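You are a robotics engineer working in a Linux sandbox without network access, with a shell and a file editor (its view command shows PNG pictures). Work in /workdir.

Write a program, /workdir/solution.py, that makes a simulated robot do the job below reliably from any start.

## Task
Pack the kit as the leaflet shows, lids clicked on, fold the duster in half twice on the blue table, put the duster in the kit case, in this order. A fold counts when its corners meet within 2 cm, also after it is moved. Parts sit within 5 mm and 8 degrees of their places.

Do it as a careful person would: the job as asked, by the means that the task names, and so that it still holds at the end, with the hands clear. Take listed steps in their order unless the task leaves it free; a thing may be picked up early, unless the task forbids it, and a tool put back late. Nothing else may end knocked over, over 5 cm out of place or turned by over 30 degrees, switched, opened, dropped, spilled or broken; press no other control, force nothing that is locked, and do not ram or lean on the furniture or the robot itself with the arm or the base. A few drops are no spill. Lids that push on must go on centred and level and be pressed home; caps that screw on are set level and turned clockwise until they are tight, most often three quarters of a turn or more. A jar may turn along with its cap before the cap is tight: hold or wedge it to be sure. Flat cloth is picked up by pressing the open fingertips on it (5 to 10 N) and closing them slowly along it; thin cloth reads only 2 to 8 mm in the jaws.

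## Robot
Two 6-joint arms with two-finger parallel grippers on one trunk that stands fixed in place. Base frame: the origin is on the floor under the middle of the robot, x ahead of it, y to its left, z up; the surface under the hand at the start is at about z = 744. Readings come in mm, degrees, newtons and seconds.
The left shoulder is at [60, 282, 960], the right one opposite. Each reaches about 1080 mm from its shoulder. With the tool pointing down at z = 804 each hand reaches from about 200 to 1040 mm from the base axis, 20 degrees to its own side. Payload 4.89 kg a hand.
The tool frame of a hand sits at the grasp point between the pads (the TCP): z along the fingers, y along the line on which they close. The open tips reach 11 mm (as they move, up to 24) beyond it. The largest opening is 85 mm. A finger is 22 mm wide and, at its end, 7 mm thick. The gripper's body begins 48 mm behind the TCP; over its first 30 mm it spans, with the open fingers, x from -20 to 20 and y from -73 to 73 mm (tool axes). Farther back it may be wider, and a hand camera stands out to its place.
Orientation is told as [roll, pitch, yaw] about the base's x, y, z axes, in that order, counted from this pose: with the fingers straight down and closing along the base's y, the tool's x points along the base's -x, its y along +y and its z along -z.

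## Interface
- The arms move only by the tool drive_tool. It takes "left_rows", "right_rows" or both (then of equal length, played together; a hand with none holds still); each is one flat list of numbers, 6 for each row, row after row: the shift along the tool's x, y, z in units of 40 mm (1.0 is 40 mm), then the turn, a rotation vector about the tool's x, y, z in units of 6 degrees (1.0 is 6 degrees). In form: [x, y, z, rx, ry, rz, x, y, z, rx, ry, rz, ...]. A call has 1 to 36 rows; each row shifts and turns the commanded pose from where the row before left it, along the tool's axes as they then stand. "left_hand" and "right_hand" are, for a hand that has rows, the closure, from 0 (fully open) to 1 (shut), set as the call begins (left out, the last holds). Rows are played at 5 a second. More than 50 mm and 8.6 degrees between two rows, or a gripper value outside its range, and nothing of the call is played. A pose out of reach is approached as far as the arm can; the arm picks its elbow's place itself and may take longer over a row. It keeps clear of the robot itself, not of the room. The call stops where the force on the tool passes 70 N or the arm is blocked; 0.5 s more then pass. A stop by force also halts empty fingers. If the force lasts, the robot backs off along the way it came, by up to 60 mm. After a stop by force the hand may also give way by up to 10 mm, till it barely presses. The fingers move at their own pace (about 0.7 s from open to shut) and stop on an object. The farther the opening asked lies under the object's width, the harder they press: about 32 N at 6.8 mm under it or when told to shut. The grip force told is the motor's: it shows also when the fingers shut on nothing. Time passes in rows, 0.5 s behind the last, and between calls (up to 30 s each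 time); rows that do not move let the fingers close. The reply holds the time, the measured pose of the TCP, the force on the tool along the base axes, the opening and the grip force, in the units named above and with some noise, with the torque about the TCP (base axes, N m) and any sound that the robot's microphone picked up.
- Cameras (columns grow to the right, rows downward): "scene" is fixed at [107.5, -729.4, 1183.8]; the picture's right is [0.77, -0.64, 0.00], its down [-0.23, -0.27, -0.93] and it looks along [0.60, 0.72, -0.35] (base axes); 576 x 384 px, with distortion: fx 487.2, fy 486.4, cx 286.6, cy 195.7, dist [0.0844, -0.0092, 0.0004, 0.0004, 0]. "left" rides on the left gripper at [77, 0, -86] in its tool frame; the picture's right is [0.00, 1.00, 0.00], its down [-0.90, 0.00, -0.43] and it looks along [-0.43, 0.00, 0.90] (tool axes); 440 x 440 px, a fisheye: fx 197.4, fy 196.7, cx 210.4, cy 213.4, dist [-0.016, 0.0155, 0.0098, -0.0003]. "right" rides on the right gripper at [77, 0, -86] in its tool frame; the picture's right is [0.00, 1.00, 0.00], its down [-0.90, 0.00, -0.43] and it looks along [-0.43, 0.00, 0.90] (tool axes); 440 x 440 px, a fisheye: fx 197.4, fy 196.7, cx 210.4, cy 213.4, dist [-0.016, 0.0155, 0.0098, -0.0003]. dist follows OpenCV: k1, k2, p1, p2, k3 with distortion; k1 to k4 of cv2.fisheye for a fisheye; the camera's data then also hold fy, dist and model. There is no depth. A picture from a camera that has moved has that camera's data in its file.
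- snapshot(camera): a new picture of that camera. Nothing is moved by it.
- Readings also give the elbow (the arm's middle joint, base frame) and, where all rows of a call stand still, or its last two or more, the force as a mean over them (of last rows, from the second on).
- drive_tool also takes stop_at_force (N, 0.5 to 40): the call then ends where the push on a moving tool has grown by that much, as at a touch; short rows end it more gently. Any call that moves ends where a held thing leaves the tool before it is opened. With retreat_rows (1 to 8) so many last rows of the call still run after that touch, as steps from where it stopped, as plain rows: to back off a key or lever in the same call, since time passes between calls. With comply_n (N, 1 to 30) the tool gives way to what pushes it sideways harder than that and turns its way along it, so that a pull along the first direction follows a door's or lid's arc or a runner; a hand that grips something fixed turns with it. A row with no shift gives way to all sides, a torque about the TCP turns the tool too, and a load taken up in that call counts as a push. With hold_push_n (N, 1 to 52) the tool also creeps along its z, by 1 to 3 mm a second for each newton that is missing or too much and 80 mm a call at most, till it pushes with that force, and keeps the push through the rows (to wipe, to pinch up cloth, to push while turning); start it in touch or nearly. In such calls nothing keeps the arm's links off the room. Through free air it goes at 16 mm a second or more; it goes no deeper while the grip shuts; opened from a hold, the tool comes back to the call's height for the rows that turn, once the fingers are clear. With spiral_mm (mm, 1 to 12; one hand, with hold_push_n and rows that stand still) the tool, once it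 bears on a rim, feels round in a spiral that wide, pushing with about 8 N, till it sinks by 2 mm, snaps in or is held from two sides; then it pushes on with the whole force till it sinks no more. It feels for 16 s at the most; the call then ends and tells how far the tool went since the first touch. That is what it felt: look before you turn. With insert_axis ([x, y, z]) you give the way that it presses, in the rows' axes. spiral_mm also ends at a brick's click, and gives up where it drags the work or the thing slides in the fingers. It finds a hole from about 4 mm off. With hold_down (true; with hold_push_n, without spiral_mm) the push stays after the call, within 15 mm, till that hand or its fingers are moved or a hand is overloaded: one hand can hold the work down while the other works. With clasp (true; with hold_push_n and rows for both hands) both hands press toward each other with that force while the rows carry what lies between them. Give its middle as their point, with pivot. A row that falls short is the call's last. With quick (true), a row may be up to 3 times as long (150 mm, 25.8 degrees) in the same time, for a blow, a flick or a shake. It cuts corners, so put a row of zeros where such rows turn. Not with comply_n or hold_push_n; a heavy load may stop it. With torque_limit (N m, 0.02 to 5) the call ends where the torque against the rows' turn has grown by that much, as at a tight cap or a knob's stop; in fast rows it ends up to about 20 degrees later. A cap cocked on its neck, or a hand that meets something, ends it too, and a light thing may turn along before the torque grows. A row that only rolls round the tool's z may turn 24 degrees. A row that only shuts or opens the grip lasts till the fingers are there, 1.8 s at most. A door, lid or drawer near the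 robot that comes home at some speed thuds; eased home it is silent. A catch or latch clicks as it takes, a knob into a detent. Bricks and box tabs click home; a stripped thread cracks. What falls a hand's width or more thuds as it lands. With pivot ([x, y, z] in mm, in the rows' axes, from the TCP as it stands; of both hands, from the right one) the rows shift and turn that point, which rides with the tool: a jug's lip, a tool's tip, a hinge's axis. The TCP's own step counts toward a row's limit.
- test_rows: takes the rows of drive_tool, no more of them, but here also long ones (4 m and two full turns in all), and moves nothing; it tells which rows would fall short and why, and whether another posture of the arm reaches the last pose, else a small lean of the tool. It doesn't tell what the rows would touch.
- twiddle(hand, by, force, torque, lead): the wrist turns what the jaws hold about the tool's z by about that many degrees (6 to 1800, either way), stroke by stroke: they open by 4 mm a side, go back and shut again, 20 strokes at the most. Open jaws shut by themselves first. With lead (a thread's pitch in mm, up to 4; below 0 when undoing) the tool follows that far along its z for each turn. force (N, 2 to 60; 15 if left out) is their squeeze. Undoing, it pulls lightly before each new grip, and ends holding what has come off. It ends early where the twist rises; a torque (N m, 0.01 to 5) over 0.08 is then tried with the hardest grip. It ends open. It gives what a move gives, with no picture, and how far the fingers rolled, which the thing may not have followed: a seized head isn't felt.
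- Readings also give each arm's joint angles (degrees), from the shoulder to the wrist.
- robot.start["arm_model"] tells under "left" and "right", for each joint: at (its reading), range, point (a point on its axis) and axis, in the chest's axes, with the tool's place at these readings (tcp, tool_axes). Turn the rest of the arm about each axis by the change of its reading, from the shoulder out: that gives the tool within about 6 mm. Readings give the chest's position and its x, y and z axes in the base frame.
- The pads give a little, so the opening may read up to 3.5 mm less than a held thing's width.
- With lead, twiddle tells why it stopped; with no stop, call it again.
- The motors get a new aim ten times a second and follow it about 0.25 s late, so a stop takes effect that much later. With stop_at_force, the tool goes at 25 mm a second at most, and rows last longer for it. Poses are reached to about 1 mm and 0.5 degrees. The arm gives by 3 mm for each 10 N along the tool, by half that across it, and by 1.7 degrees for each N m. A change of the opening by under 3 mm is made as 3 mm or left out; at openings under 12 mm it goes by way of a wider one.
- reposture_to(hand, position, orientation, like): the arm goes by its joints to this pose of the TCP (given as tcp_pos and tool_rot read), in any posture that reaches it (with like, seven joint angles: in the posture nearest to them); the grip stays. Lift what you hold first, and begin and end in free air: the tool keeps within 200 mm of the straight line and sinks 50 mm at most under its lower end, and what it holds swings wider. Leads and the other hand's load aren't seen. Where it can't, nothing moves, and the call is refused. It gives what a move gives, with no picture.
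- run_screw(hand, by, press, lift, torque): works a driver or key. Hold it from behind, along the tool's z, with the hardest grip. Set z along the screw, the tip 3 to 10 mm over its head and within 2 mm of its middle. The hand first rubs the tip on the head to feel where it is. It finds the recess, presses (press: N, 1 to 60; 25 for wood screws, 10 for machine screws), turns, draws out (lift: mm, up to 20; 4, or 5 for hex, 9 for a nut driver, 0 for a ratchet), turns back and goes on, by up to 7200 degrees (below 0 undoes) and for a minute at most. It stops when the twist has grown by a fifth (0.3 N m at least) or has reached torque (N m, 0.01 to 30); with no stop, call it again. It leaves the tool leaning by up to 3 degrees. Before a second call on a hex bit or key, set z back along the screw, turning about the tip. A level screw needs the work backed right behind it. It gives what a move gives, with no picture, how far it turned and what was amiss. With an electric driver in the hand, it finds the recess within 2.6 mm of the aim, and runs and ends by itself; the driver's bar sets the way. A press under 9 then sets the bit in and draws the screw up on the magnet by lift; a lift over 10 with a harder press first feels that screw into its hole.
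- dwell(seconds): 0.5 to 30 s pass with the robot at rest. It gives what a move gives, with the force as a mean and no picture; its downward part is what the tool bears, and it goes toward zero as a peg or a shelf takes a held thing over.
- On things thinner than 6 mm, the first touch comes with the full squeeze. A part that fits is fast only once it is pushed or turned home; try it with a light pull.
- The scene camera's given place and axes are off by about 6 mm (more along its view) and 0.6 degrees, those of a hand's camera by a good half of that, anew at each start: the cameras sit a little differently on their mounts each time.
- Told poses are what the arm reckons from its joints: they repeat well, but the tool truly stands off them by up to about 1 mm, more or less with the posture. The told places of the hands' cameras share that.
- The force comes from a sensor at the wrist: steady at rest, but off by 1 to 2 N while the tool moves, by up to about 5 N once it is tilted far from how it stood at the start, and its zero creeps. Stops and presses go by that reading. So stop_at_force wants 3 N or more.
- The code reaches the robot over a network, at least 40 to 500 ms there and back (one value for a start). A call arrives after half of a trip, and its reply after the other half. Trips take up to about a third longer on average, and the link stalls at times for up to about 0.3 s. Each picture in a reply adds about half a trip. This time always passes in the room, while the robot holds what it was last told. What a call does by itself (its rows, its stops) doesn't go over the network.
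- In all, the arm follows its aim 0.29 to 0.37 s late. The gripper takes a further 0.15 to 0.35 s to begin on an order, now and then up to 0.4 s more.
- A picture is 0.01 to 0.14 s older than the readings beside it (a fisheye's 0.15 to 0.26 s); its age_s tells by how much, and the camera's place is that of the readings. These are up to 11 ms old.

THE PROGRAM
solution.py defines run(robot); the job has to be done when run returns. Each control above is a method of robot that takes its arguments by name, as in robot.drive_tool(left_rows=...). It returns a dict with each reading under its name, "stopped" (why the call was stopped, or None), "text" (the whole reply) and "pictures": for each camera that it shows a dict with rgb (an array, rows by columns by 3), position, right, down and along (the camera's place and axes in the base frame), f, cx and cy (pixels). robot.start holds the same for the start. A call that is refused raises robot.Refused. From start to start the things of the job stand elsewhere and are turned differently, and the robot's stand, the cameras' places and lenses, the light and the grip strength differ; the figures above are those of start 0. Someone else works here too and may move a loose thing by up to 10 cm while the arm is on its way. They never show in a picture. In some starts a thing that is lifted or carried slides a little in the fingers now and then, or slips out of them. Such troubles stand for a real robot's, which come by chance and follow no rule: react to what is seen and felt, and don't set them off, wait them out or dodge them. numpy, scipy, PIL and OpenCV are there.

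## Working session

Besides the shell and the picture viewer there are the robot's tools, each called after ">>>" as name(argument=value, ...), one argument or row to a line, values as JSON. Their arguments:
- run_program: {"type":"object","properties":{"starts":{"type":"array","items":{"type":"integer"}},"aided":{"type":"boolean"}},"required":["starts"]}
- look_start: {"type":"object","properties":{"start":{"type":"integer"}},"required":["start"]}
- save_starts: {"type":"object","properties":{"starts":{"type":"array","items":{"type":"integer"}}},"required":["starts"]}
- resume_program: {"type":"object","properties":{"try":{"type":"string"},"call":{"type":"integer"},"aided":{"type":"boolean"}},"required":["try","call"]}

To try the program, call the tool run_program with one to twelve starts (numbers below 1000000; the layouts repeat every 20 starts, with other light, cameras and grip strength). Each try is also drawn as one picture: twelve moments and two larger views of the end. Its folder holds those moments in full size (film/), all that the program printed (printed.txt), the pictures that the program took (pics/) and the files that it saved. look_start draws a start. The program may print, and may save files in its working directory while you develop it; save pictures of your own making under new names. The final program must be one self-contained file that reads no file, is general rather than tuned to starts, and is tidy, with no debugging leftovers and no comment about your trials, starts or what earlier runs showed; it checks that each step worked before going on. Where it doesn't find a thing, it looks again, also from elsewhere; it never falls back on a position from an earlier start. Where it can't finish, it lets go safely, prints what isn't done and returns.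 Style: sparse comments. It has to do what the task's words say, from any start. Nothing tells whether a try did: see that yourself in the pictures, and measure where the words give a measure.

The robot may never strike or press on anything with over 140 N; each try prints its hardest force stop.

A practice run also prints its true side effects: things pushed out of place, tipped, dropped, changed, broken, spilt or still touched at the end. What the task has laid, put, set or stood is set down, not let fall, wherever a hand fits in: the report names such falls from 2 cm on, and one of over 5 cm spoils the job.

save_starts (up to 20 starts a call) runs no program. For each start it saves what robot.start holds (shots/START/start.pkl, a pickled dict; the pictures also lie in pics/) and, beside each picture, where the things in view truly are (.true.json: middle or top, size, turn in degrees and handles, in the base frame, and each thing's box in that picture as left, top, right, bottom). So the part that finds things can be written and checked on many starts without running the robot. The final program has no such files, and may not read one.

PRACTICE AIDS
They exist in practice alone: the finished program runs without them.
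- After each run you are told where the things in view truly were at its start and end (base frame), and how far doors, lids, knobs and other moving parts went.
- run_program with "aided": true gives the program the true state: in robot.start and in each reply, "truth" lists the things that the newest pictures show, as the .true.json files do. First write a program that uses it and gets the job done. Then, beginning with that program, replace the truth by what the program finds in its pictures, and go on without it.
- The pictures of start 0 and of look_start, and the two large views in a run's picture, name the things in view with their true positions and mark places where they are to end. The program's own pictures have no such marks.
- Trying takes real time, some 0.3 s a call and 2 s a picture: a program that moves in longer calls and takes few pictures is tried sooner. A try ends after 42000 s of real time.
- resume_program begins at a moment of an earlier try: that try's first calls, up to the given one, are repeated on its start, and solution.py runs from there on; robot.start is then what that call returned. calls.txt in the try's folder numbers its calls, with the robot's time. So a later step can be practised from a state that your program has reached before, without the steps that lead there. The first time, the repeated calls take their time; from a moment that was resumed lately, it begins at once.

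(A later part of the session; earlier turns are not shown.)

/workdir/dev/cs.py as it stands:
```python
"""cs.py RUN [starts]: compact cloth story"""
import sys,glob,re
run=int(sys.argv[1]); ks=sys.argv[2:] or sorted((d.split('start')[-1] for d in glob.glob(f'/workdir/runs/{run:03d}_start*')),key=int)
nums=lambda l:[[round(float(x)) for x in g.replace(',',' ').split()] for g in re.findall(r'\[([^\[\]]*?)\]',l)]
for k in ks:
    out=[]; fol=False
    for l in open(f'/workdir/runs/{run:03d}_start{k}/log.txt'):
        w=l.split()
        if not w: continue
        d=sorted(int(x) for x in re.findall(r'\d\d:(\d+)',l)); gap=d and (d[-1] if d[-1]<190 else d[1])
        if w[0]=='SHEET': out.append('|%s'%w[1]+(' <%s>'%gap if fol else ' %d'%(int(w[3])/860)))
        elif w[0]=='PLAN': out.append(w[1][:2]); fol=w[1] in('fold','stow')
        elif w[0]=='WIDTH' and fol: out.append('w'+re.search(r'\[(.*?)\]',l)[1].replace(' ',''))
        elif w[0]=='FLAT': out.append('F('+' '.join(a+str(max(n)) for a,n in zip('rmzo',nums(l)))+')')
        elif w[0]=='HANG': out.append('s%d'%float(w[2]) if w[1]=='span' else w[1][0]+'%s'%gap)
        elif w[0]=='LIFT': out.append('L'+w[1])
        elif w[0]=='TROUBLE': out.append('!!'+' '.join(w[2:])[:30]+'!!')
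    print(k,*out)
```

>>> run_program(
  starts=[116,117,118,119,120,122,123,125,127,129,133,141],
  aided=true,
)

```text
start 116: the program ran to its end; ended at 4 s after 2 calls; force stops 0; side effects: none; picture: runs/063_start116/film.png
truly, at the start (base frame, mm): kit case middle [657.0, -190.0, 751.0], turned 9.0 degrees; cleaner bottle middle [452.0, 490.0, 785.0], turned -8.0 degrees; suede brush middle [571.0, 188.0, 755.0], turned -33.0 degrees; brown cream jar middle [445.0, -46.0, 759.0], turned 169.0 degrees; black cream jar middle [422.0, 344.0, 759.0], turned -11.0 degrees; bottle cap middle [527.0, 298.0, 751.0], turned -2.0 degrees; brown jar lid middle [449.0, 203.0, 745.0], turned -71.0 degrees; black jar lid middle [557.0, 50.0, 745.0], turned 149.0 degrees; duster middle [728.0, 293.0, 760.0], its own corners [[661.0, 368.0, 746.0], [715.0, 307.0, 740.0], [681.0, 241.0, 771.0], [804.0, 386.0, 740.0]], 29% lying open; blue table top [740.0, 9.0, 739.0], turned -86.0 degrees; kit case top [663.0, -235.0, 743.0], turned 9.0 degrees
truly, at the end (base frame, mm): kit case middle [657.0, -190.0, 751.0], turned 9.0 degrees; cleaner bottle middle [452.0, 490.0, 785.0], turned -8.0 degrees; suede brush middle [571.0, 188.0, 755.0], turned -33.0 degrees; brown cream jar middle [445.0, -46.0, 759.0], turned 169.0 degrees; black cream jar middle [422.0, 344.0, 759.0], turned -11.0 degrees; bottle cap middle [527.0, 298.0, 751.0], turned -2.0 degrees; brown jar lid middle [449.0, 203.0, 745.0], turned -71.0 degrees; black jar lid middle [557.0, 50.0, 745.0], turned 149.0 degrees; duster middle [728.0, 293.0, 760.0], its own corners [[661.0, 368.0, 746.0], [715.0, 307.0, 740.0], [681.0, 241.0, 771.0], [804.0, 386.0, 740.0]], 29%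 lying open; blue table top [740.0, 9.0, 739.0], turned -86.0 degrees; kit case top [663.0, -235.0, 743.0], turned 9.0 degrees
Not done: black jar, brown jar, black lid, brown lid, brush, bottle, cap, duster (the blue table is not in view).

start 117: the program ran to its end; ended at 1591 s after 706 calls; force stops 0; side effects: none; picture: runs/063_start117/film.png
truly, at the start (base frame, mm): kit case middle [769.0, -219.0, 744.0], turned 99.0 degrees; cleaner bottle middle [592.0, 349.0, 780.0], turned 148.0 degrees; suede brush middle [631.0, 506.0, 749.0], turned -55.0 degrees; brown cream jar middle [642.0, 7.0, 752.0], turned -16.0 degrees; black cream jar middle [680.0, 161.0, 752.0], turned -81.0 degrees; bottle cap middle [675.0, 390.0, 744.0], turned -51.0 degrees; brown jar lid middle [817.0, 80.0, 738.0], turned 176.0 degrees; black jar lid middle [865.0, -8.0, 738.0], turned -125.0 degrees; duster middle [879.0, 311.0, 754.0], its own corners [[813.0, 385.0, 744.0], [859.0, 304.0, 733.0], [829.0, 277.0, 752.0], [944.0, 406.0, 733.0]], 25% lying open; blue table top [877.0, 34.0, 732.0], turned -85.0 degrees; kit case top [815.0, -211.0, 736.0], turned 99.0 degrees
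truly, at the end (base frame, mm): kit case middle [770.0, -219.0, 744.0], turned 99.0 degrees; cleaner bottle middle [689.0, -339.0, 790.0], turned 37.0 degrees; suede brush middle [655.0, -134.0, 759.0], turned -81.0 degrees; brown cream jar middle [677.0, -273.0, 763.0], turned -122.0 degrees; black cream jar middle [666.0, -204.0, 763.0], turned -177.0 degrees; bottle cap middle [689.0, -339.0, 831.0], turned -162.0 degrees; brown jar lid middle [677.0, -273.0, 781.0], turned 75.0 degrees; black jar lid middle [666.0, -204.0, 781.0], turned 75.0 degrees; duster middle [815.0, -210.0, 740.0], its own corners [[734.0, -153.0, 740.0], [738.0, -166.0, 743.0], [735.0, -161.0, 737.0], [738.0, -148.0, 739.0]], 27% lying open; blue table top [877.0, 34.0, 732.0], turned -85.0 degrees; kit case top [816.0, -212.0, 736.0], turned 99.0 degrees
Done: the kit is packed and the folded duster lies in the case.

start 118: the program ran to its end; ended at 1904 s after 784 calls; force stops 0; side effects: none; picture: runs/063_start118/film.png
truly, at the start (base frame, mm): kit case middle [776.0, -159.0, 747.0], turned 126.0 degrees; cleaner bottle middle [650.0, 249.0, 782.0], turned 166.0 degrees; suede brush middle [879.0, 456.0, 751.0], turned -130.0 degrees; brown cream jar middle [613.0, 383.0, 755.0], turned -104.0 degrees; black cream jar middle [768.0, 122.0, 755.0], turned 20.0 degrees; bottle cap middle [527.0, 336.0, 746.0], turned -172.0 degrees; brown jar lid middle [683.0, 562.0, 741.0], turned -135.0 degrees; black jar lid middle [609.0, 140.0, 741.0], turned -33.0 degrees; duster middle [903.0, 324.0, 755.0], its own corners [[828.0, 403.0, 755.0], [890.0, 330.0, 736.0], [850.0, 279.0, 766.0], [973.0, 420.0, 737.0]], 28% lying open; blue table top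 [880.0, 35.0, 735.0], turned -87.0 degrees; kit case top [813.0, -132.0, 739.0], turned 126.0 degrees
truly, at the end (base frame, mm): kit case middle [777.0, -159.0, 747.0], turned 126.0 degrees; cleaner bottle middle [758.0, -302.0, 792.0], turned 105.0 degrees; suede brush middle [639.0, -135.0, 761.0], turned -54.0 degrees; brown cream jar middle [721.0, -249.0, 765.0], turned 135.0 degrees; black cream jar middle [679.0, -191.0, 765.0], turned -55.0 degrees; bottle cap middle [758.0, -302.0, 832.0], turned 89.0 degrees; brown jar lid middle [721.0, -249.0, 783.0], turned 124.0 degrees; black jar lid middle [679.0, -191.0, 783.0], turned -122.0 degrees; duster middle [635.0, 245.0, 736.0], its own corners [[508.0, 84.0, 735.0], [791.0, 115.0, 739.0], [765.0, 403.0, 736.0], [482.0, 373.0, 715.0]], 96% lying open; blue table top [880.0, 35.0, 735.0], turned -87.0 degrees; kit case top [813.0, -132.0, 739.0], turned 126.0 degrees
Not done: duster (the duster is not folded and in the case).

start 119: the program ran to its end; ended at 1594 s after 708 calls; force stops 0; side effects: none; picture: runs/063_start119/film.png
truly, at the start (base frame, mm): kit case middle [756.0, -327.0, 743.0], turned 77.0 degrees; cleaner bottle middle [516.0, 277.0, 777.0], turned -144.0 degrees; suede brush middle [764.0, -107.0, 748.0], turned 48.0 degrees; brown cream jar middle [528.0, -94.0, 751.0], turned 71.0 degrees; black cream jar middle [617.0, 314.0, 751.0], turned 75.0 degrees; bottle cap middle [590.0, 83.0, 743.0], turned 4.0 degrees; brown jar lid middle [616.0, 182.0, 738.0], turned -65.0 degrees; black jar lid middle [649.0, -77.0, 738.0], turned -163.0 degrees; duster middle [799.0, 224.0, 753.0], its own corners [[707.0, 264.0, 737.0], [763.0, 203.0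, 736.0], [773.0, 169.0, 752.0], [884.0, 326.0, 733.0]], 26% lying open; blue table top [820.0, -118.0, 732.0], turned -88.0 degrees; kit case top [799.0, -336.0, 736.0], turned 77.0 degrees
truly, at the end (base frame, mm): kit case middle [757.0, -328.0, 743.0], turned 78.0 degrees; cleaner bottle middle [644.0, -405.0, 787.0], turned -112.0 degrees; suede brush middle [686.0, -213.0, 757.0], turned 78.0 degrees; brown cream jar middle [657.0, -346.0, 761.0], turned 141.0 degrees; black cream jar middle [671.0, -278.0, 761.0], turned 147.0 degrees; bottle cap middle [644.0, -405.0, 826.0], turned 49.0 degrees; brown jar lid middle [657.0, -346.0, 778.0], turned -22.0 degrees; black jar lid middle [671.0, -278.0, 778.0], turned -104.0 degrees; duster middle [801.0, -336.0, 740.0], its own corners [[744.0, -260.0, 737.0], [752.0, -258.0, 749.0], [750.0, -256.0, 755.0], [746.0, -266.0, 753.0]], 27% lying open; blue table top [820.0, -118.0, 732.0], turned -88.0 degrees; kit case top [800.0, -338.0, 736.0], turned 78.0 degrees
Done: the kit is packed and the folded duster lies in the case.

start 120: the program ran to its end; ended at 1725 s after 741 calls; force stops 0; side effects: none; picture: runs/063_start120/film.png
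truly, at the start (base frame, mm): kit case middle [675.0, -247.0, 755.0], turned -24.0 degrees; cleaner bottle middle [567.0, 92.0, 788.0], turned -39.0 degrees; suede brush middle [522.0, 364.0, 760.0], turned -90.0 degrees; brown cream jar middle [545.0, 181.0, 763.0], turned 136.0 degrees; black cream jar middle [627.0, -17.0, 763.0], turned -140.0 degrees; bottle cap middle [759.0, 98.0, 755.0], turned -77.0 degrees; brown jar lid middle [510.0, 271.0, 750.0], turned 9.0 degrees; black jar lid middle [748.0, 8.0, 750.0], turned -51.0 degrees; duster middle [761.0, 336.0, 765.0], its own corners [[684.0, 399.0, 749.0], [746.0, 334.0, 745.0], [716.0, 282.0, 745.0], [852.0, 423.0, 745.0]], 28% lying open; blue table top [781.0, -2.0, 744.0], turned -87.0 degrees; kit case top [657.0, -286.0, 748.0], turned -24.0 degrees; kit leaflet middle [1003.0, -207.0, 880.0], turned -91.0 degrees
truly, at the end (base frame, mm): kit case middle [676.0, -247.0, 755.0], turned -24.0 degrees; cleaner bottle middle [627.0, -124.0, 797.0], turned -97.0 degrees; suede brush middle [799.0, -203.0, 769.0], turned -24.0 degrees; brown cream jar middle [682.0, -150.0, 772.0], turned 58.0 degrees; black cream jar middle [743.0, -176.0, 772.0], turned 122.0 degrees; bottle cap middle [627.0, -124.0, 835.0], turned -138.0 degrees; brown jar lid middle [682.0, -150.0, 789.0], turned -72.0 degrees; black jar lid middle [743.0, -176.0, 789.0], turned -106.0 degrees; duster middle [596.0, 123.0, 751.0], its own corners [[740.0, 244.0, 745.0], [476.0, 238.0, 746.0], [484.0, -37.0, 745.0], [630.0, 36.0, 745.0]], 57% lying open; blue table top [781.0, -2.0, 744.0], turned -87.0 degrees; kit case top [658.0, -286.0, 748.0], turned -24.0 degrees
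Not done: duster (the duster is not folded and in the case).

start 122: the program ran to its end; ended at 5 s after 2 calls; force stops 0; side effects: none; picture: runs/063_start122/film.png
truly, at the start (base frame, mm): kit case middle [712.0, -408.0, 745.0], turned 97.0 degrees; cleaner bottle middle [577.0, 204.0, 778.0], turned 85.0 degrees; suede brush middle [664.0, 18.0, 749.0], turned -102.0 degrees; brown cream jar middle [645.0, -102.0, 752.0], turned 31.0 degrees; black cream jar middle [737.0, -158.0, 752.0], turned -174.0 degrees; bottle cap middle [537.0, 11.0, 744.0], turned 10.0 degrees; brown jar lid middle [645.0, -200.0, 739.0], turned 91.0 degrees; black jar lid middle [503.0, -232.0, 739.0], turned 75.0 degrees; duster middle [845.0, 79.0, 753.0], its own corners [[785.0, 152.0, 737.0], [833.0, 68.0, 734.0], [784.0, 50.0, 745.0], [906.0, 167.0, 734.0]], 23% lying open; blue table top [825.0, -175.0, 733.0], turned -94.0 degrees; kit case top [756.0, -402.0, 737.0], turned 97.0 degrees
truly, at the end (base frame, mm): kit case middle [712.0, -408.0, 745.0], turned 97.0 degrees; cleaner bottle middle [577.0, 204.0, 778.0], turned 85.0 degrees; suede brush middle [664.0, 18.0, 749.0], turned -102.0 degrees; brown cream jar middle [645.0, -102.0, 752.0], turned 31.0 degrees; black cream jar middle [737.0, -158.0, 752.0], turned -174.0 degrees; bottle cap middle [537.0, 11.0, 744.0], turned 10.0 degrees; brown jar lid middle [645.0, -200.0, 739.0], turned 91.0 degrees; black jar lid middle [503.0, -232.0, 739.0], turned 75.0 degrees; duster middle [845.0, 79.0, 753.0], its own corners [[785.0, 152.0, 737.0], [833.0, 68.0, 734.0], [784.0, 50.0, 745.0], [906.0, 167.0, 734.0]], 23% lying open; blue table top [825.0, -175.0, 733.0], turned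 -94.0 degrees; kit case top [756.0, -402.0, 737.0], turned 97.0 degrees
Not done: black jar, brown jar, black lid, brown lid, brush, bottle, cap, duster (the blue table is not in view).

start 123: the program ran to its end; ended at 2020 s after 777 calls; force stops 0; side effects: none; picture: runs/063_start123/film.png
truly, at the start (base frame, mm): kit case middle [630.0, -339.0, 753.0], turned 95.0 degrees; cleaner bottle middle [429.0, 44.0, 789.0], turned -155.0 degrees; suede brush middle [381.0, 329.0, 758.0], turned 108.0 degrees; brown cream jar middle [456.0, -87.0, 761.0], turned -97.0 degrees; black cream jar middle [603.0, 330.0, 761.0], turned 163.0 degrees; bottle cap middle [402.0, 228.0, 753.0], turned 24.0 degrees; brown jar lid middle [618.0, 1.0, 747.0], turned 149.0 degrees; black jar lid middle [674.0, -97.0, 747.0], turned 130.0 degrees; duster middle [660.0, 234.0, 761.0], its own corners [[582.0, 294.0, 747.0], [650.0, 224.0, 742.0], [615.0, 183.0, 764.0], [696.0, 334.0, 742.0]], 26% lying open; blue table top [680.0, -60.0, 741.0], turned -86.0 degrees; kit case top [677.0, -336.0, 745.0], turned 95.0 degrees; kit leaflet middle [927.0, -169.0, 868.0], turned -86.0 degrees
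truly, at the end (base frame, mm): kit case middle [632.0, -339.0, 753.0], turned 94.0 degrees; cleaner bottle middle [540.0, -451.0, 799.0], turned 101.0 degrees; suede brush middle [526.0, -241.0, 768.0], turned 94.0 degrees; brown cream jar middle [535.0, -385.0, 771.0], turned -158.0 degrees; black cream jar middle [531.0, -313.0, 771.0], turned 139.0 degrees; bottle cap middle [540.0, -451.0, 840.0], turned -107.0 degrees; brown jar lid middle [535.0, -385.0, 790.0], turned 37.0 degrees; black jar lid middle [531.0, -313.0, 790.0], turned 62.0 degrees; duster middle [384.0, 55.0, 745.0], its own corners [[289.0, 23.0, 745.0], [297.0, 24.0, 750.0], [299.0, 14.0, 741.0], [292.0, 24.0, 738.0]], 26% lying open; blue table top [680.0, -60.0, 741.0], turned -86.0 degrees; kit case top [679.0, -336.0, 745.0], turned 94.0 degrees
Not done: duster (the duster is not folded and in the case).

start 125: the program ran to its end; ended at 1434 s after 591 calls; force stops 0; side effects: none; picture: runs/063_start125/film.png
truly, at the start (base frame, mm): kit case middle [730.0, -323.0, 745.0], turned 95.0 degrees; cleaner bottle middle [535.0, 423.0, 780.0], turned 145.0 degrees; suede brush middle [744.0, 88.0, 750.0], turned 158.0 degrees; brown cream jar middle [726.0, -58.0, 753.0], turned 168.0 degrees; black cream jar middle [679.0, 221.0, 753.0], turned -53.0 degrees; bottle cap middle [618.0, 407.0, 745.0], turned 0.0 degrees; brown jar lid middle [670.0, 303.0, 739.0], turned 174.0 degrees; black jar lid middle [575.0, 9.0, 739.0], turned 84.0 degrees; duster middle [862.0, 288.0, 752.0], its own corners [[774.0, 338.0, 740.0], [855.0, 296.0, 734.0], [915.0, 146.0, 734.0], [893.0, 404.0, 734.0]], 33% lying open; blue table top [850.0, 19.0, 733.0], turned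 -84.0 degrees; kit case top [775.0, -319.0, 737.0], turned 95.0 degrees
truly, at the end (base frame, mm): kit case middle [732.0, -322.0, 745.0], turned 95.0 degrees; cleaner bottle middle [646.0, -434.0, 789.0], turned 41.0 degrees; suede brush middle [630.0, -231.0, 759.0], turned 95.0 degrees; brown cream jar middle [640.0, -369.0, 763.0], turned 83.0 degrees; black cream jar middle [633.0, -299.0, 763.0], turned -117.0 degrees; bottle cap middle [646.0, -434.0, 829.0], turned -121.0 degrees; brown jar lid middle [640.0, -369.0, 781.0], turned 63.0 degrees; black jar lid middle [633.0, -299.0, 781.0], turned -29.0 degrees; duster middle [778.0, -318.0, 741.0], its own corners [[700.0, -261.0, 740.0], [706.0, -251.0, 741.0], [707.0, -254.0, 742.0], [705.0, -260.0, 744.0]], 27% lying open; blue table top [850.0, 19.0, 733.0], turned -84.0 degrees; kit case top [777.0, -318.0, 737.0], turned 95.0 degrees
Done: the kit is packed and the folded duster lies in the case.

start 127: the program ran to its end; ended at 1184 s after 528 calls; force stops 0; side effects: none; picture: runs/063_start127/film.png
truly, at the start (base frame, mm): kit case middle [747.0, -373.0, 743.0], turned -81.0 degrees; cleaner bottle middle [664.0, 186.0, 779.0], turned 75.0 degrees; suede brush middle [721.0, 383.0, 747.0], turned -25.0 degrees; brown cream jar middle [549.0, 202.0, 751.0], turned 132.0 degrees; black cream jar middle [541.0, 287.0, 751.0], turned 95.0 degrees; bottle cap middle [650.0, 126.0, 742.0], turned -114.0 degrees; brown jar lid middle [595.0, -40.0, 737.0], turned -45.0 degrees; black jar lid middle [536.0, 51.0, 737.0], turned 121.0 degrees; duster middle [862.0, 164.0, 750.0], its own corners [[805.0, 236.0, 734.0], [861.0, 168.0, 731.0], [818.0, 127.0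, 745.0], [933.0, 254.0, 731.0]], 25% lying open; blue table top [839.0, -59.0, 730.0], turned -92.0 degrees; kit case top [700.0, -381.0, 734.0], turned -81.0 degrees
truly, at the end (base frame, mm): kit case middle [747.0, -373.0, 743.0], turned -81.0 degrees; cleaner bottle middle [832.0, -249.0, 789.0], turned -61.0 degrees; suede brush middle [866.0, -459.0, 758.0], turned -81.0 degrees; brown cream jar middle [843.0, -316.0, 761.0], turned -28.0 degrees; black cream jar middle [854.0, -390.0, 761.0], turned -53.0 degrees; bottle cap middle [832.0, -249.0, 831.0], turned 132.0 degrees; brown jar lid middle [843.0, -316.0, 780.0], turned -149.0 degrees; black jar lid middle [854.0, -390.0, 780.0], turned 47.0 degrees; duster middle [698.0, -381.0, 738.0], its own corners [[618.0, -321.0, 738.0], [622.0, -334.0, 746.0], [618.0, -327.0, 737.0], [619.0, -319.0, 737.0]], 27% lying open; blue table top [839.0, -59.0, 730.0], turned -92.0 degrees; kit case top [700.0, -380.0, 734.0], turned -81.0 degrees
Done: the kit is packed and the folded duster lies in the case.

start 129: the program ran to its end; ended at 2066 s after 865 calls; force stops 0; side effects: none; picture: runs/063_start129/film.png
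truly, at the start (base frame, mm): kit case middle [749.0, -574.0, 743.0], turned -57.0 degrees; cleaner bottle middle [697.0, 325.0, 776.0], turned -17.0 degrees; suede brush middle [757.0, 147.0, 747.0], turned 136.0 degrees; brown cream jar middle [688.0, -169.0, 751.0], turned 131.0 degrees; black cream jar middle [862.0, -329.0, 751.0], turned 67.0 degrees; bottle cap middle [702.0, 37.0, 743.0], turned -23.0 degrees; brown jar lid middle [644.0, 127.0, 737.0], turned -42.0 degrees; black jar lid middle [703.0, -54.0, 737.0], turned 151.0 degrees; duster middle [926.0, 137.0, 751.0], its own corners [[864.0, 214.0, 736.0], [911.0, 132.0, 732.0], [905.0, 8.0, 732.0], [1027.0, 215.0, 732.0]], 30% lying open; blue table top [880.0, -178.0, 732.0], turned -96.0 degrees; kit case top [712.0, -599.0, 735.0], turned -57.0 degrees; kit leaflet middle [1089.0, -413.0, 866.0], turned -98.0 degrees
truly, at the end (base frame, mm): kit case middle [749.0, -574.0, 743.0], turned -57.0 degrees; cleaner bottle middle [776.0, -440.0, 786.0], turned -91.0 degrees; suede brush middle [881.0, -606.0, 757.0], turned 123.0 degrees; brown cream jar middle [807.0, -491.0, 760.0], turned 86.0 degrees; black cream jar middle [846.0, -551.0, 760.0], turned 23.0 degrees; bottle cap middle [776.0, -440.0, 825.0], turned -105.0 degrees; brown jar lid middle [807.0, -491.0, 778.0], turned -136.0 degrees; black jar lid middle [846.0, -551.0, 778.0], turned 42.0 degrees; duster middle [727.0, 3.0, 735.0], its own corners [[653.0, -134.0, 735.0], [838.0, -141.0, 742.0], [878.0, 137.0, 736.0], [620.0, 115.0, 732.0]], 81% lying open; blue table top [880.0, -178.0, 732.0], turned -96.0 degrees; kit case top [712.0, -598.0, 735.0], turned -57.0 degrees
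Not done: duster (the duster is not folded and in the case).

start 133: the program ran to its end; ended at 1991 s after 776 calls; force stops 0; side effects: none; picture: runs/063_start133/film.png
truly, at the start (base frame, mm): kit case middle [697.0, -186.0, 757.0], turned -16.0 degrees; cleaner bottle middle [605.0, 537.0, 790.0], turned -17.0 degrees; suede brush middle [515.0, 393.0, 761.0], turned -120.0 degrees; brown cream jar middle [582.0, 606.0, 764.0], turned -148.0 degrees; black cream jar middle [580.0, 238.0, 764.0], turned -26.0 degrees; bottle cap middle [510.0, 133.0, 756.0], turned -77.0 degrees; brown jar lid middle [670.0, 192.0, 751.0], turned -172.0 degrees; black jar lid middle [493.0, 64.0, 751.0], turned -125.0 degrees; duster middle [752.0, 364.0, 769.0], its own corners [[684.0, 423.0, 751.0], [744.0, 366.0, 746.0], [701.0, 311.0, 762.0], [799.0, 465.0, 746.0]], 24% lying open; blue table top [764.0, 85.0, 745.0], turned -87.0 degrees; kit case top [685.0, -229.0, 749.0], turned -16.0 degrees
truly, at the end (base frame, mm): kit case middle [699.0, -186.0, 757.0], turned -16.0 degrees; cleaner bottle middle [630.0, -69.0, 799.0], turned -79.0 degrees; suede brush middle [817.0, -122.0, 770.0], turned -16.0 degrees; brown cream jar middle [689.0, -87.0, 774.0], turned -106.0 degrees; black cream jar middle [754.0, -105.0, 774.0], turned -67.0 degrees; bottle cap middle [630.0, -69.0, 838.0], turned -133.0 degrees; brown jar lid middle [689.0, -87.0, 791.0], turned 136.0 degrees; black jar lid middle [754.0, -105.0, 791.0], turned 175.0 degrees; duster middle [644.0, 193.0, 747.0], its own corners [[800.0, 56.0, 746.0], [511.0, 43.0, 746.0], [489.0, 328.0, 747.0], [781.0, 350.0, 746.0]], 99% lying open; blue table top [764.0, 85.0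, 745.0], turned -87.0 degrees; kit case top [687.0, -228.0, 749.0], turned -16.0 degrees; kit leaflet middle [999.0, -103.0, 889.0], turned -90.0 degrees
Not done: duster (the duster is not folded and in the case).

start 141: the program ran to its end; ended at 1744 s after 657 calls; force stops 0; side effects: none; picture: runs/063_start141/film.png
truly, at the start (base frame, mm): kit case middle [505.0, -304.0, 755.0], turned -7.0 degrees; cleaner bottle middle [279.0, 344.0, 792.0], turned -115.0 degrees; suede brush middle [378.0, 441.0, 760.0], turned 18.0 degrees; brown cream jar middle [420.0, 230.0, 764.0], turned 57.0 degrees; black cream jar middle [583.0, 37.0, 764.0], turned -106.0 degrees; bottle cap middle [406.0, 552.0, 755.0], turned -115.0 degrees; brown jar lid middle [310.0, -22.0, 749.0], turned 93.0 degrees; black jar lid middle [431.0, -18.0, 749.0], turned 61.0 degrees; duster middle [544.0, 387.0, 764.0], its own corners [[471.0, 454.0, 746.0], [528.0, 376.0, 743.0], [500.0, 349.0, 780.0], [600.0, 489.0, 743.0]], 28% lying open; blue table top [592.0, 63.0, 743.0], turned -93.0 degrees; kit case top [499.0, -352.0, 747.0], turned -7.0 degrees; kit leaflet middle [813.0, -101.0, 869.0], turned -89.0 degrees
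truly, at the end (base frame, mm): kit case middle [505.0, -303.0, 755.0], turned -7.0 degrees; cleaner bottle middle [410.0, -186.0, 803.0], turned -174.0 degrees; suede brush middle [624.0, -213.0, 770.0], turned -7.0 degrees; brown cream jar middle [477.0, -195.0, 774.0], turned 0.0 degrees; black cream jar middle [552.0, -204.0, 774.0], turned -143.0 degrees; bottle cap middle [410.0, -186.0, 845.0], turned 170.0 degrees; brown jar lid middle [477.0, -195.0, 793.0], turned 47.0 degrees; black jar lid middle [552.0, -204.0, 793.0], turned 20.0 degrees; duster middle [516.0, -345.0, 751.0], its own corners [[570.0, -426.0, 757.0], [579.0, -413.0, 757.0], [570.0, -430.0, 752.0], [566.0, -431.0, 752.0]], 27% lying open; blue table top [592.0, 63.0, 743.0], turned -93.0 degrees; kit case top [499.0, -352.0, 747.0], turned -7.0 degrees
Done: the kit is packed and the folded duster lies in the case.
```

```bash
cd /workdir && python3 dev/cs.py 63; python3 dev/f2.py 63
```

```text
116
117 |0 25 dr |1 54 sp s209 |2 67 sp s149 |3 89 sp s260 |4 100 F(r11 m4 z11 o4) |5 101 F(r9 m4 z11 o4) fo w2.5,2.8 h20 |6 <15> fo L37 a14 p19 w4.0,3.7 h39 |7 <20> !!GOOD!! dr |8 31 sp s113 |9 32 sp s-107 |10 44 dr |11 46 sp s249 |12 56 sp s-116 |13 53 dr |14 46 sp s190 |15 96 F(r15 m20 z11 o36) sp s-254 |16 99 F(r17 m20 z6 o36) |17 101 F(r19 m20 z6 o42) sp s266 |18 101 F(r5 m7 z6 o6) fo w2.5,2.5 h22 |19 <14> fo L37 a14 p20 w4.7,4.3 h28 |20 <21> |21 <21> st w4.0 c17 u16 l18 |22 <18>
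118 !!jar the brown jar is not where!! |0 28 dr |1 53 sp s-202 |2 94 sp s-256 |3 100 F(r17 m7 z14 o13) |4 100 F(r12 m4 z11 o9) fo w2.3,2.3 h25 |5 <4> fo L37 a4 p4 w4.4,6.9 h17 |6 <10> !!GOOD!! dr |7 45 sp s111 |8 36 sp s95 |9 50 dr |10 47 sp s-257 |11 57 sp s107 |12 67 sp s252 |13 100 F(r10 m4 z9 o4) |14 101 F(r10 m5 z8 o4) fo w2.3,2.3 h22 |15 <7> fo L37 a7 p8 w2.1,3.2 h59 |16 <108> dr |17 33 sp s254 |18 55 sp s-191 |19 57 dr |20 45 sp s185 |21 67 sp s-250 |22 97 sp s-252 |23 98 F(r11 m9 z8 o11)
119 !!lid the brown lid is not where!! |0 25 dr |1 51 sp s118 |2 77 sp s258 |3 100 F(r7 m4 z6 o5) fo w2.5,2.5 h13 |4 <5> fo L37 a5 p7 w3.1,3.9 h15 |5 <10> !!GOOD!! dr |6 40 sp s-284 |7 47 sp s190 |8 49 dr |9 36 sp s204 |10 71 sp s249 |11 98 F(r15 m11 z15 o15) |12 100 F(r13 m10 z15 o16) fo w2.8,2.5 h29 |13 <7> fo L37 a8 p5 w2.5,3.9 h40 |14 <28> dr |15 46 sp s-255 |16 49 sp s141 |17 84 sp s256 |18 100 F(r11 m5 z11 o4) |19 100 F(r11 m4 z12 o6) fo w2.5,2.5 h9 |20 <4> fo L37 a5 p14 w3.9,3.9 h33 |21 <15> |22 <16> st w3.9 c10 u9 l8 |23 <19>
120 |0 27 dr |1 50 sp s196 |2 80 sp s259 |3 98 sp s-259 |4 99 F(r11 m5 z5 o3) |5 100 F(r8 m5 z3 o3) fo w2.4,2.4 h17 |6 <5> fo L37 a4 p5 w4.9,2.8 h106 |7 <112> !!BAD!! dr |8 56 sp s169 |9 68 sp s229 |10 89 sp s-263 |11 81 sp s198 |12 83 sp s260 |13 100 F(r7 m5 z8 o3) fo w2.4,2.4 h5 |14 <7> fo L37 a8 p21 w2.1,2.4 h169 |15 <57> dr |16 31 sp s-263 |17 33 sp s88 |18 43 dr |19 32 sp s-254 |20 36 sp s147 |21 41 dr |22 35 sp s148 |23 39 sp s-174
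122
123 !!jar the brown jar does not go !! !!jar stopped in row 5 (right ha!! !!jar stopped in row 6 (right ha!! !!the bottle does not go in!! |0 26 dr |1 41 sp s-250 |2 75 sp s255 |3 99 F(r7 m7 z4 o8) fo w2.4,2.7 h16 |4 <9> fo L37 a9 p13 w3.5,4.3 h54 |5 <24> !!GOOD!! dr |6 44 sp !!the fingers missed the duster!! |7 44 sp s-144 |8 43 dr |9 38 sp s139 |10 98 sp s255 |11 97 sp s262 |12 101 F(r8 m9 z3 o6) |13 101 F(r7 m9 z4 o7) fo w2.4,2.7 h14 |14 <9> fo L37 a9 p9 w3.5,2.4 h54 |15 <45> dr |16 41 sp s-235 |17 93 sp s252 |18 89 sp s220 |19 95 sp s242 |20 100 F(r8 m12 z5 o10) |21 101 F(r7 m7 z5 o5) fo w2.4,2.4 h10 |22 <7> fo L37 a6 p7 w3.5,6.8 h18 |23 <14>
125 !!stopped in row 9 (right hand):!! |0 32 dr |1 44 sp s109 |2 53 sp s-253 |3 99 F(r13 m9 z14 o7) |4 100 F(r11 m4 z10 o3) fo w2.4,2.4 h37 |5 <4> fo L37 a4 p4 w3.2,4.8 h21 |6 <20> !!GOOD!! dr |7 60 sp s-215 |8 87 sp s227 |9 99 F(r10 m16 z9 o33) |10 97 sp s-255 |11 100 F(r21 m13 z6 o28) |12 100 F(r13 m19 z5 o36) sp s254 |13 100 F(r4 m8 z5 o6) fo w2.4,2.8 h14 |14 <4> fo L37 a5 p8 w3.2,4.0 h19 |15 <15> |16 <15> st w3.6 c18 u17 l17 |17 <11>
127 !!jar stopped in row 22 (right h!! !!stopped in row 7 (left hand): !! !!stopped in row 29 (right hand)!! |0 24 dr |1 50 sp s137 |2 67 sp s262 |3 101 F(r7 m4 z5 o3) fo w2.7,2.7 h15 |4 <6> fo L37 a6 p13 w3.6,4.0 h24 |5 <12> !!GOOD!! dr |6 54 sp s116 |7 60 sp s215 |8 96 sp s263 |9 100 F(r7 m5 z4 o4) fo w2.3,2.7 h8 |10 <6> fo L37 a6 p13 w3.1,4.0 h28 |11 <14> |12 <17> st w4.0 c12 u11 l12 |13 <17>
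129 !!jar stopped in row 11 (right h!! !!lid stopped in row 17 (right h!! !!the bottle does not go in!! |0 29 dr |1 48 sp s116 |2 53 sp s-190 |3 87 sp s262 |4 100 F(r2 m7 z3 o6) fo w2.9,2.4 h26 |5 <17> fo L37 a17 p18 w4.5,6.1 h22 |6 <14> !!BAD!! dr |7 38 sp s-205 |8 40 sp s156 |9 44 dr |10 62 sp s103 |11 74 sp s-264 |12 74 sp s202 |13 84 sp s-261 |14 81 sp s-169 |15 85 sp s-252 |16 83 sp s191 |17 85 sp s-254 |18 80 sp s224 |19 89 sp s-261 |20 85 sp s226 |21 89 sp s-238 |22 81 sp s231 |23 88 sp s-245
133 !!stopped in row 12 (right hand)!! |0 24 dr |1 52 sp s215 |2 62 sp s-189 |3 92 sp s266 |4 101 F(r12 m12 z12 o17) |5 101 F(r16 m6 z13 o6) fo w2.5,2.5 h29 |6 <6> fo L37 a7 p14 w2.0,3.2 h54 |7 <42> !!BAD!! dr |8 32 sp s253 |9 57 sp s-258 |10 99 F(r11 m11 z9 o20) |11 100 F(r12 m11 z9 o20) fo w2.0,2.5 h27 |12 <12> fo L37 a13 p17 w3.2,3.2 h28 |13 <24> dr |14 27 sp s115 |15 29 sp s-165 |16 29 dr |17 34 sp s-253 |18 88 sp s259 |19 91 sp s-260 |20 94 sp s-256 |21 98 F(r14 m20 z1 o32) |22 99 F(r9 m22 z2 o40) sp s259 |23 98 sp s257
141 |0 27 dr |1 57 sp s169 |2 79 sp s254 |3 96 sp s253 |4 100 F(r3 m3 z2 o2) fo w2.5,2.5 h5 |5 <4> fo L37 a3 p18 w3.5,4.8 h22 |6 <16> !!GOOD!! dr |7 57 sp s105 |8 65 sp s252 |9 99 F(r0 m10 z2 o8) |10 100 F(r0 m9 z2 o7) fo w2.5,2.5 h7 |11 <3> fo L37 a4 p12 w2.8,4.5 h29 |12 <24> dr |13 45 sp s-256 |14 50 sp s104 |15 62 sp s253 |16 99 F(r2 m5 z2 o4) fo w2.5,2.5 h27 |17 <8> fo L37 a8 p9 w3.5,4.8 h26 |18 <16> |19 <16> st w5.2 c19 u18 l24 |20 <22>
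063/120/14 | 37 | lean 17/17 | top-bot depth 2 | a 3,3 3,7 | p 14,2 16,21 | [2.1, 2.4] | => 195
063/123/14 | 37 | lean 17/17 | top-bot depth 2 | a 6,7 7,5 | p 16,22 16,25 | [3.5, 2.4] | => 45
063/120/6 | 37 | lean 17/17 | top-bot depth 1 | a 2,7 1,7 | p 16,9 16,15 | [4.9, 2.8] | => 112
063/118/15 | 37 | lean 17/17 | top-bot depth 3 | a 3,5 3,9 | p 13,22 16,33 | [2.1, 3.2] | => 108
063/133/12 | 37 | lean 19/19 | top-bot depth 5 | a 7,10 9,10 | p 19,29 24,35 | [3.2, 3.2] | => 24
063/133/6 | 37 | lean 17/17 | top-bot depth 0 | a 9,3 9,3 | p 29,7 31,13 | [2.0, 3.2] | => 42
063/117/6 | 37 | lean 17/17 | top-bot depth 3 | a 9,7 8,8 | p 23,15 31,16 | [4.0, 3.7] | => 20
063/119/13 | 37 | lean 17/17 | top-bot depth 1 | a 7,9 8,10 | p 30,30 32,32 | [2.5, 3.9] | => 28
063/119/20 | 37 | lean 17/17 | top-bot depth 3 | a 9,8 9,8 | p 22,15 34,15 | [3.9, 3.9] | => 15
063/119/4 | 37 | lean 17/17 | top-bot depth 1 | a 9,6 8,6 | p 17,22 18,25 | [3.1, 3.9] | => 10
063/125/14 | 37 | lean 17/17 | top-bot depth 0 | a 8,8 8,9 | p 32,26 35,31 | [3.2, 4.0] | => 15
063/127/10 | 37 | lean 17/17 | top-bot depth 4 | a 8,9 8,9 | p 20,19 30,20 | [3.1, 4.0] | => 14
063/127/4 | 37 | lean 17/17 | top-bot depth 1 | a 8,7 8,6 | p 30,15 40,14 | [3.6, 4.0] | => 12
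063/117/19 | 37 | lean 17/17 | top-bot depth 3 | a 7,8 7,9 | p 20,13 27,16 | [4.7, 4.3] | => 21
063/123/4 | 37 | lean 17/17 | top-bot depth 5 | a 6,9 7,10 | p 23,15 34,16 | [3.5, 4.3] | => 24
063/141/11 | 37 | lean 17/17 | top-bot depth -1 | a 6,10 5,9 | p 21,18 31,29 | [2.8, 4.5] | => 24
063/125/5 | 37 | lean 17/17 | top-bot depth 2 | a 7,8 7,9 | p 18,27 18,32 | [3.2, 4.8] | => 20
063/141/17 | 37 | lean 17/17 | top-bot depth 1 | a 7,5 7,6 | p 26,14 27,17 | [3.5, 4.8] | => 16
063/141/5 | 37 | lean 17/17 | top-bot depth 0 | a 9,7 8,7 | p 21,15 35,15 | [3.5, 4.8] | => 16
063/129/5 | 37 | lean 17/17 | top-bot depth 3 | a 5,6 7,7 | p 14,24 17,25 | [4.5, 6.1] | => 14
063/123/22 | 37 | lean 17/17 | top-bot depth 5 | a 5,6 6,7 | p 15,16 17,16 | [3.5, 6.8] | => 14
063/118/5 | 37 | lean 17/17 | top-bot depth 1 | a 4,4 5,4 | p 12,17 12,17 | [4.4, 6.9] | => 10
```

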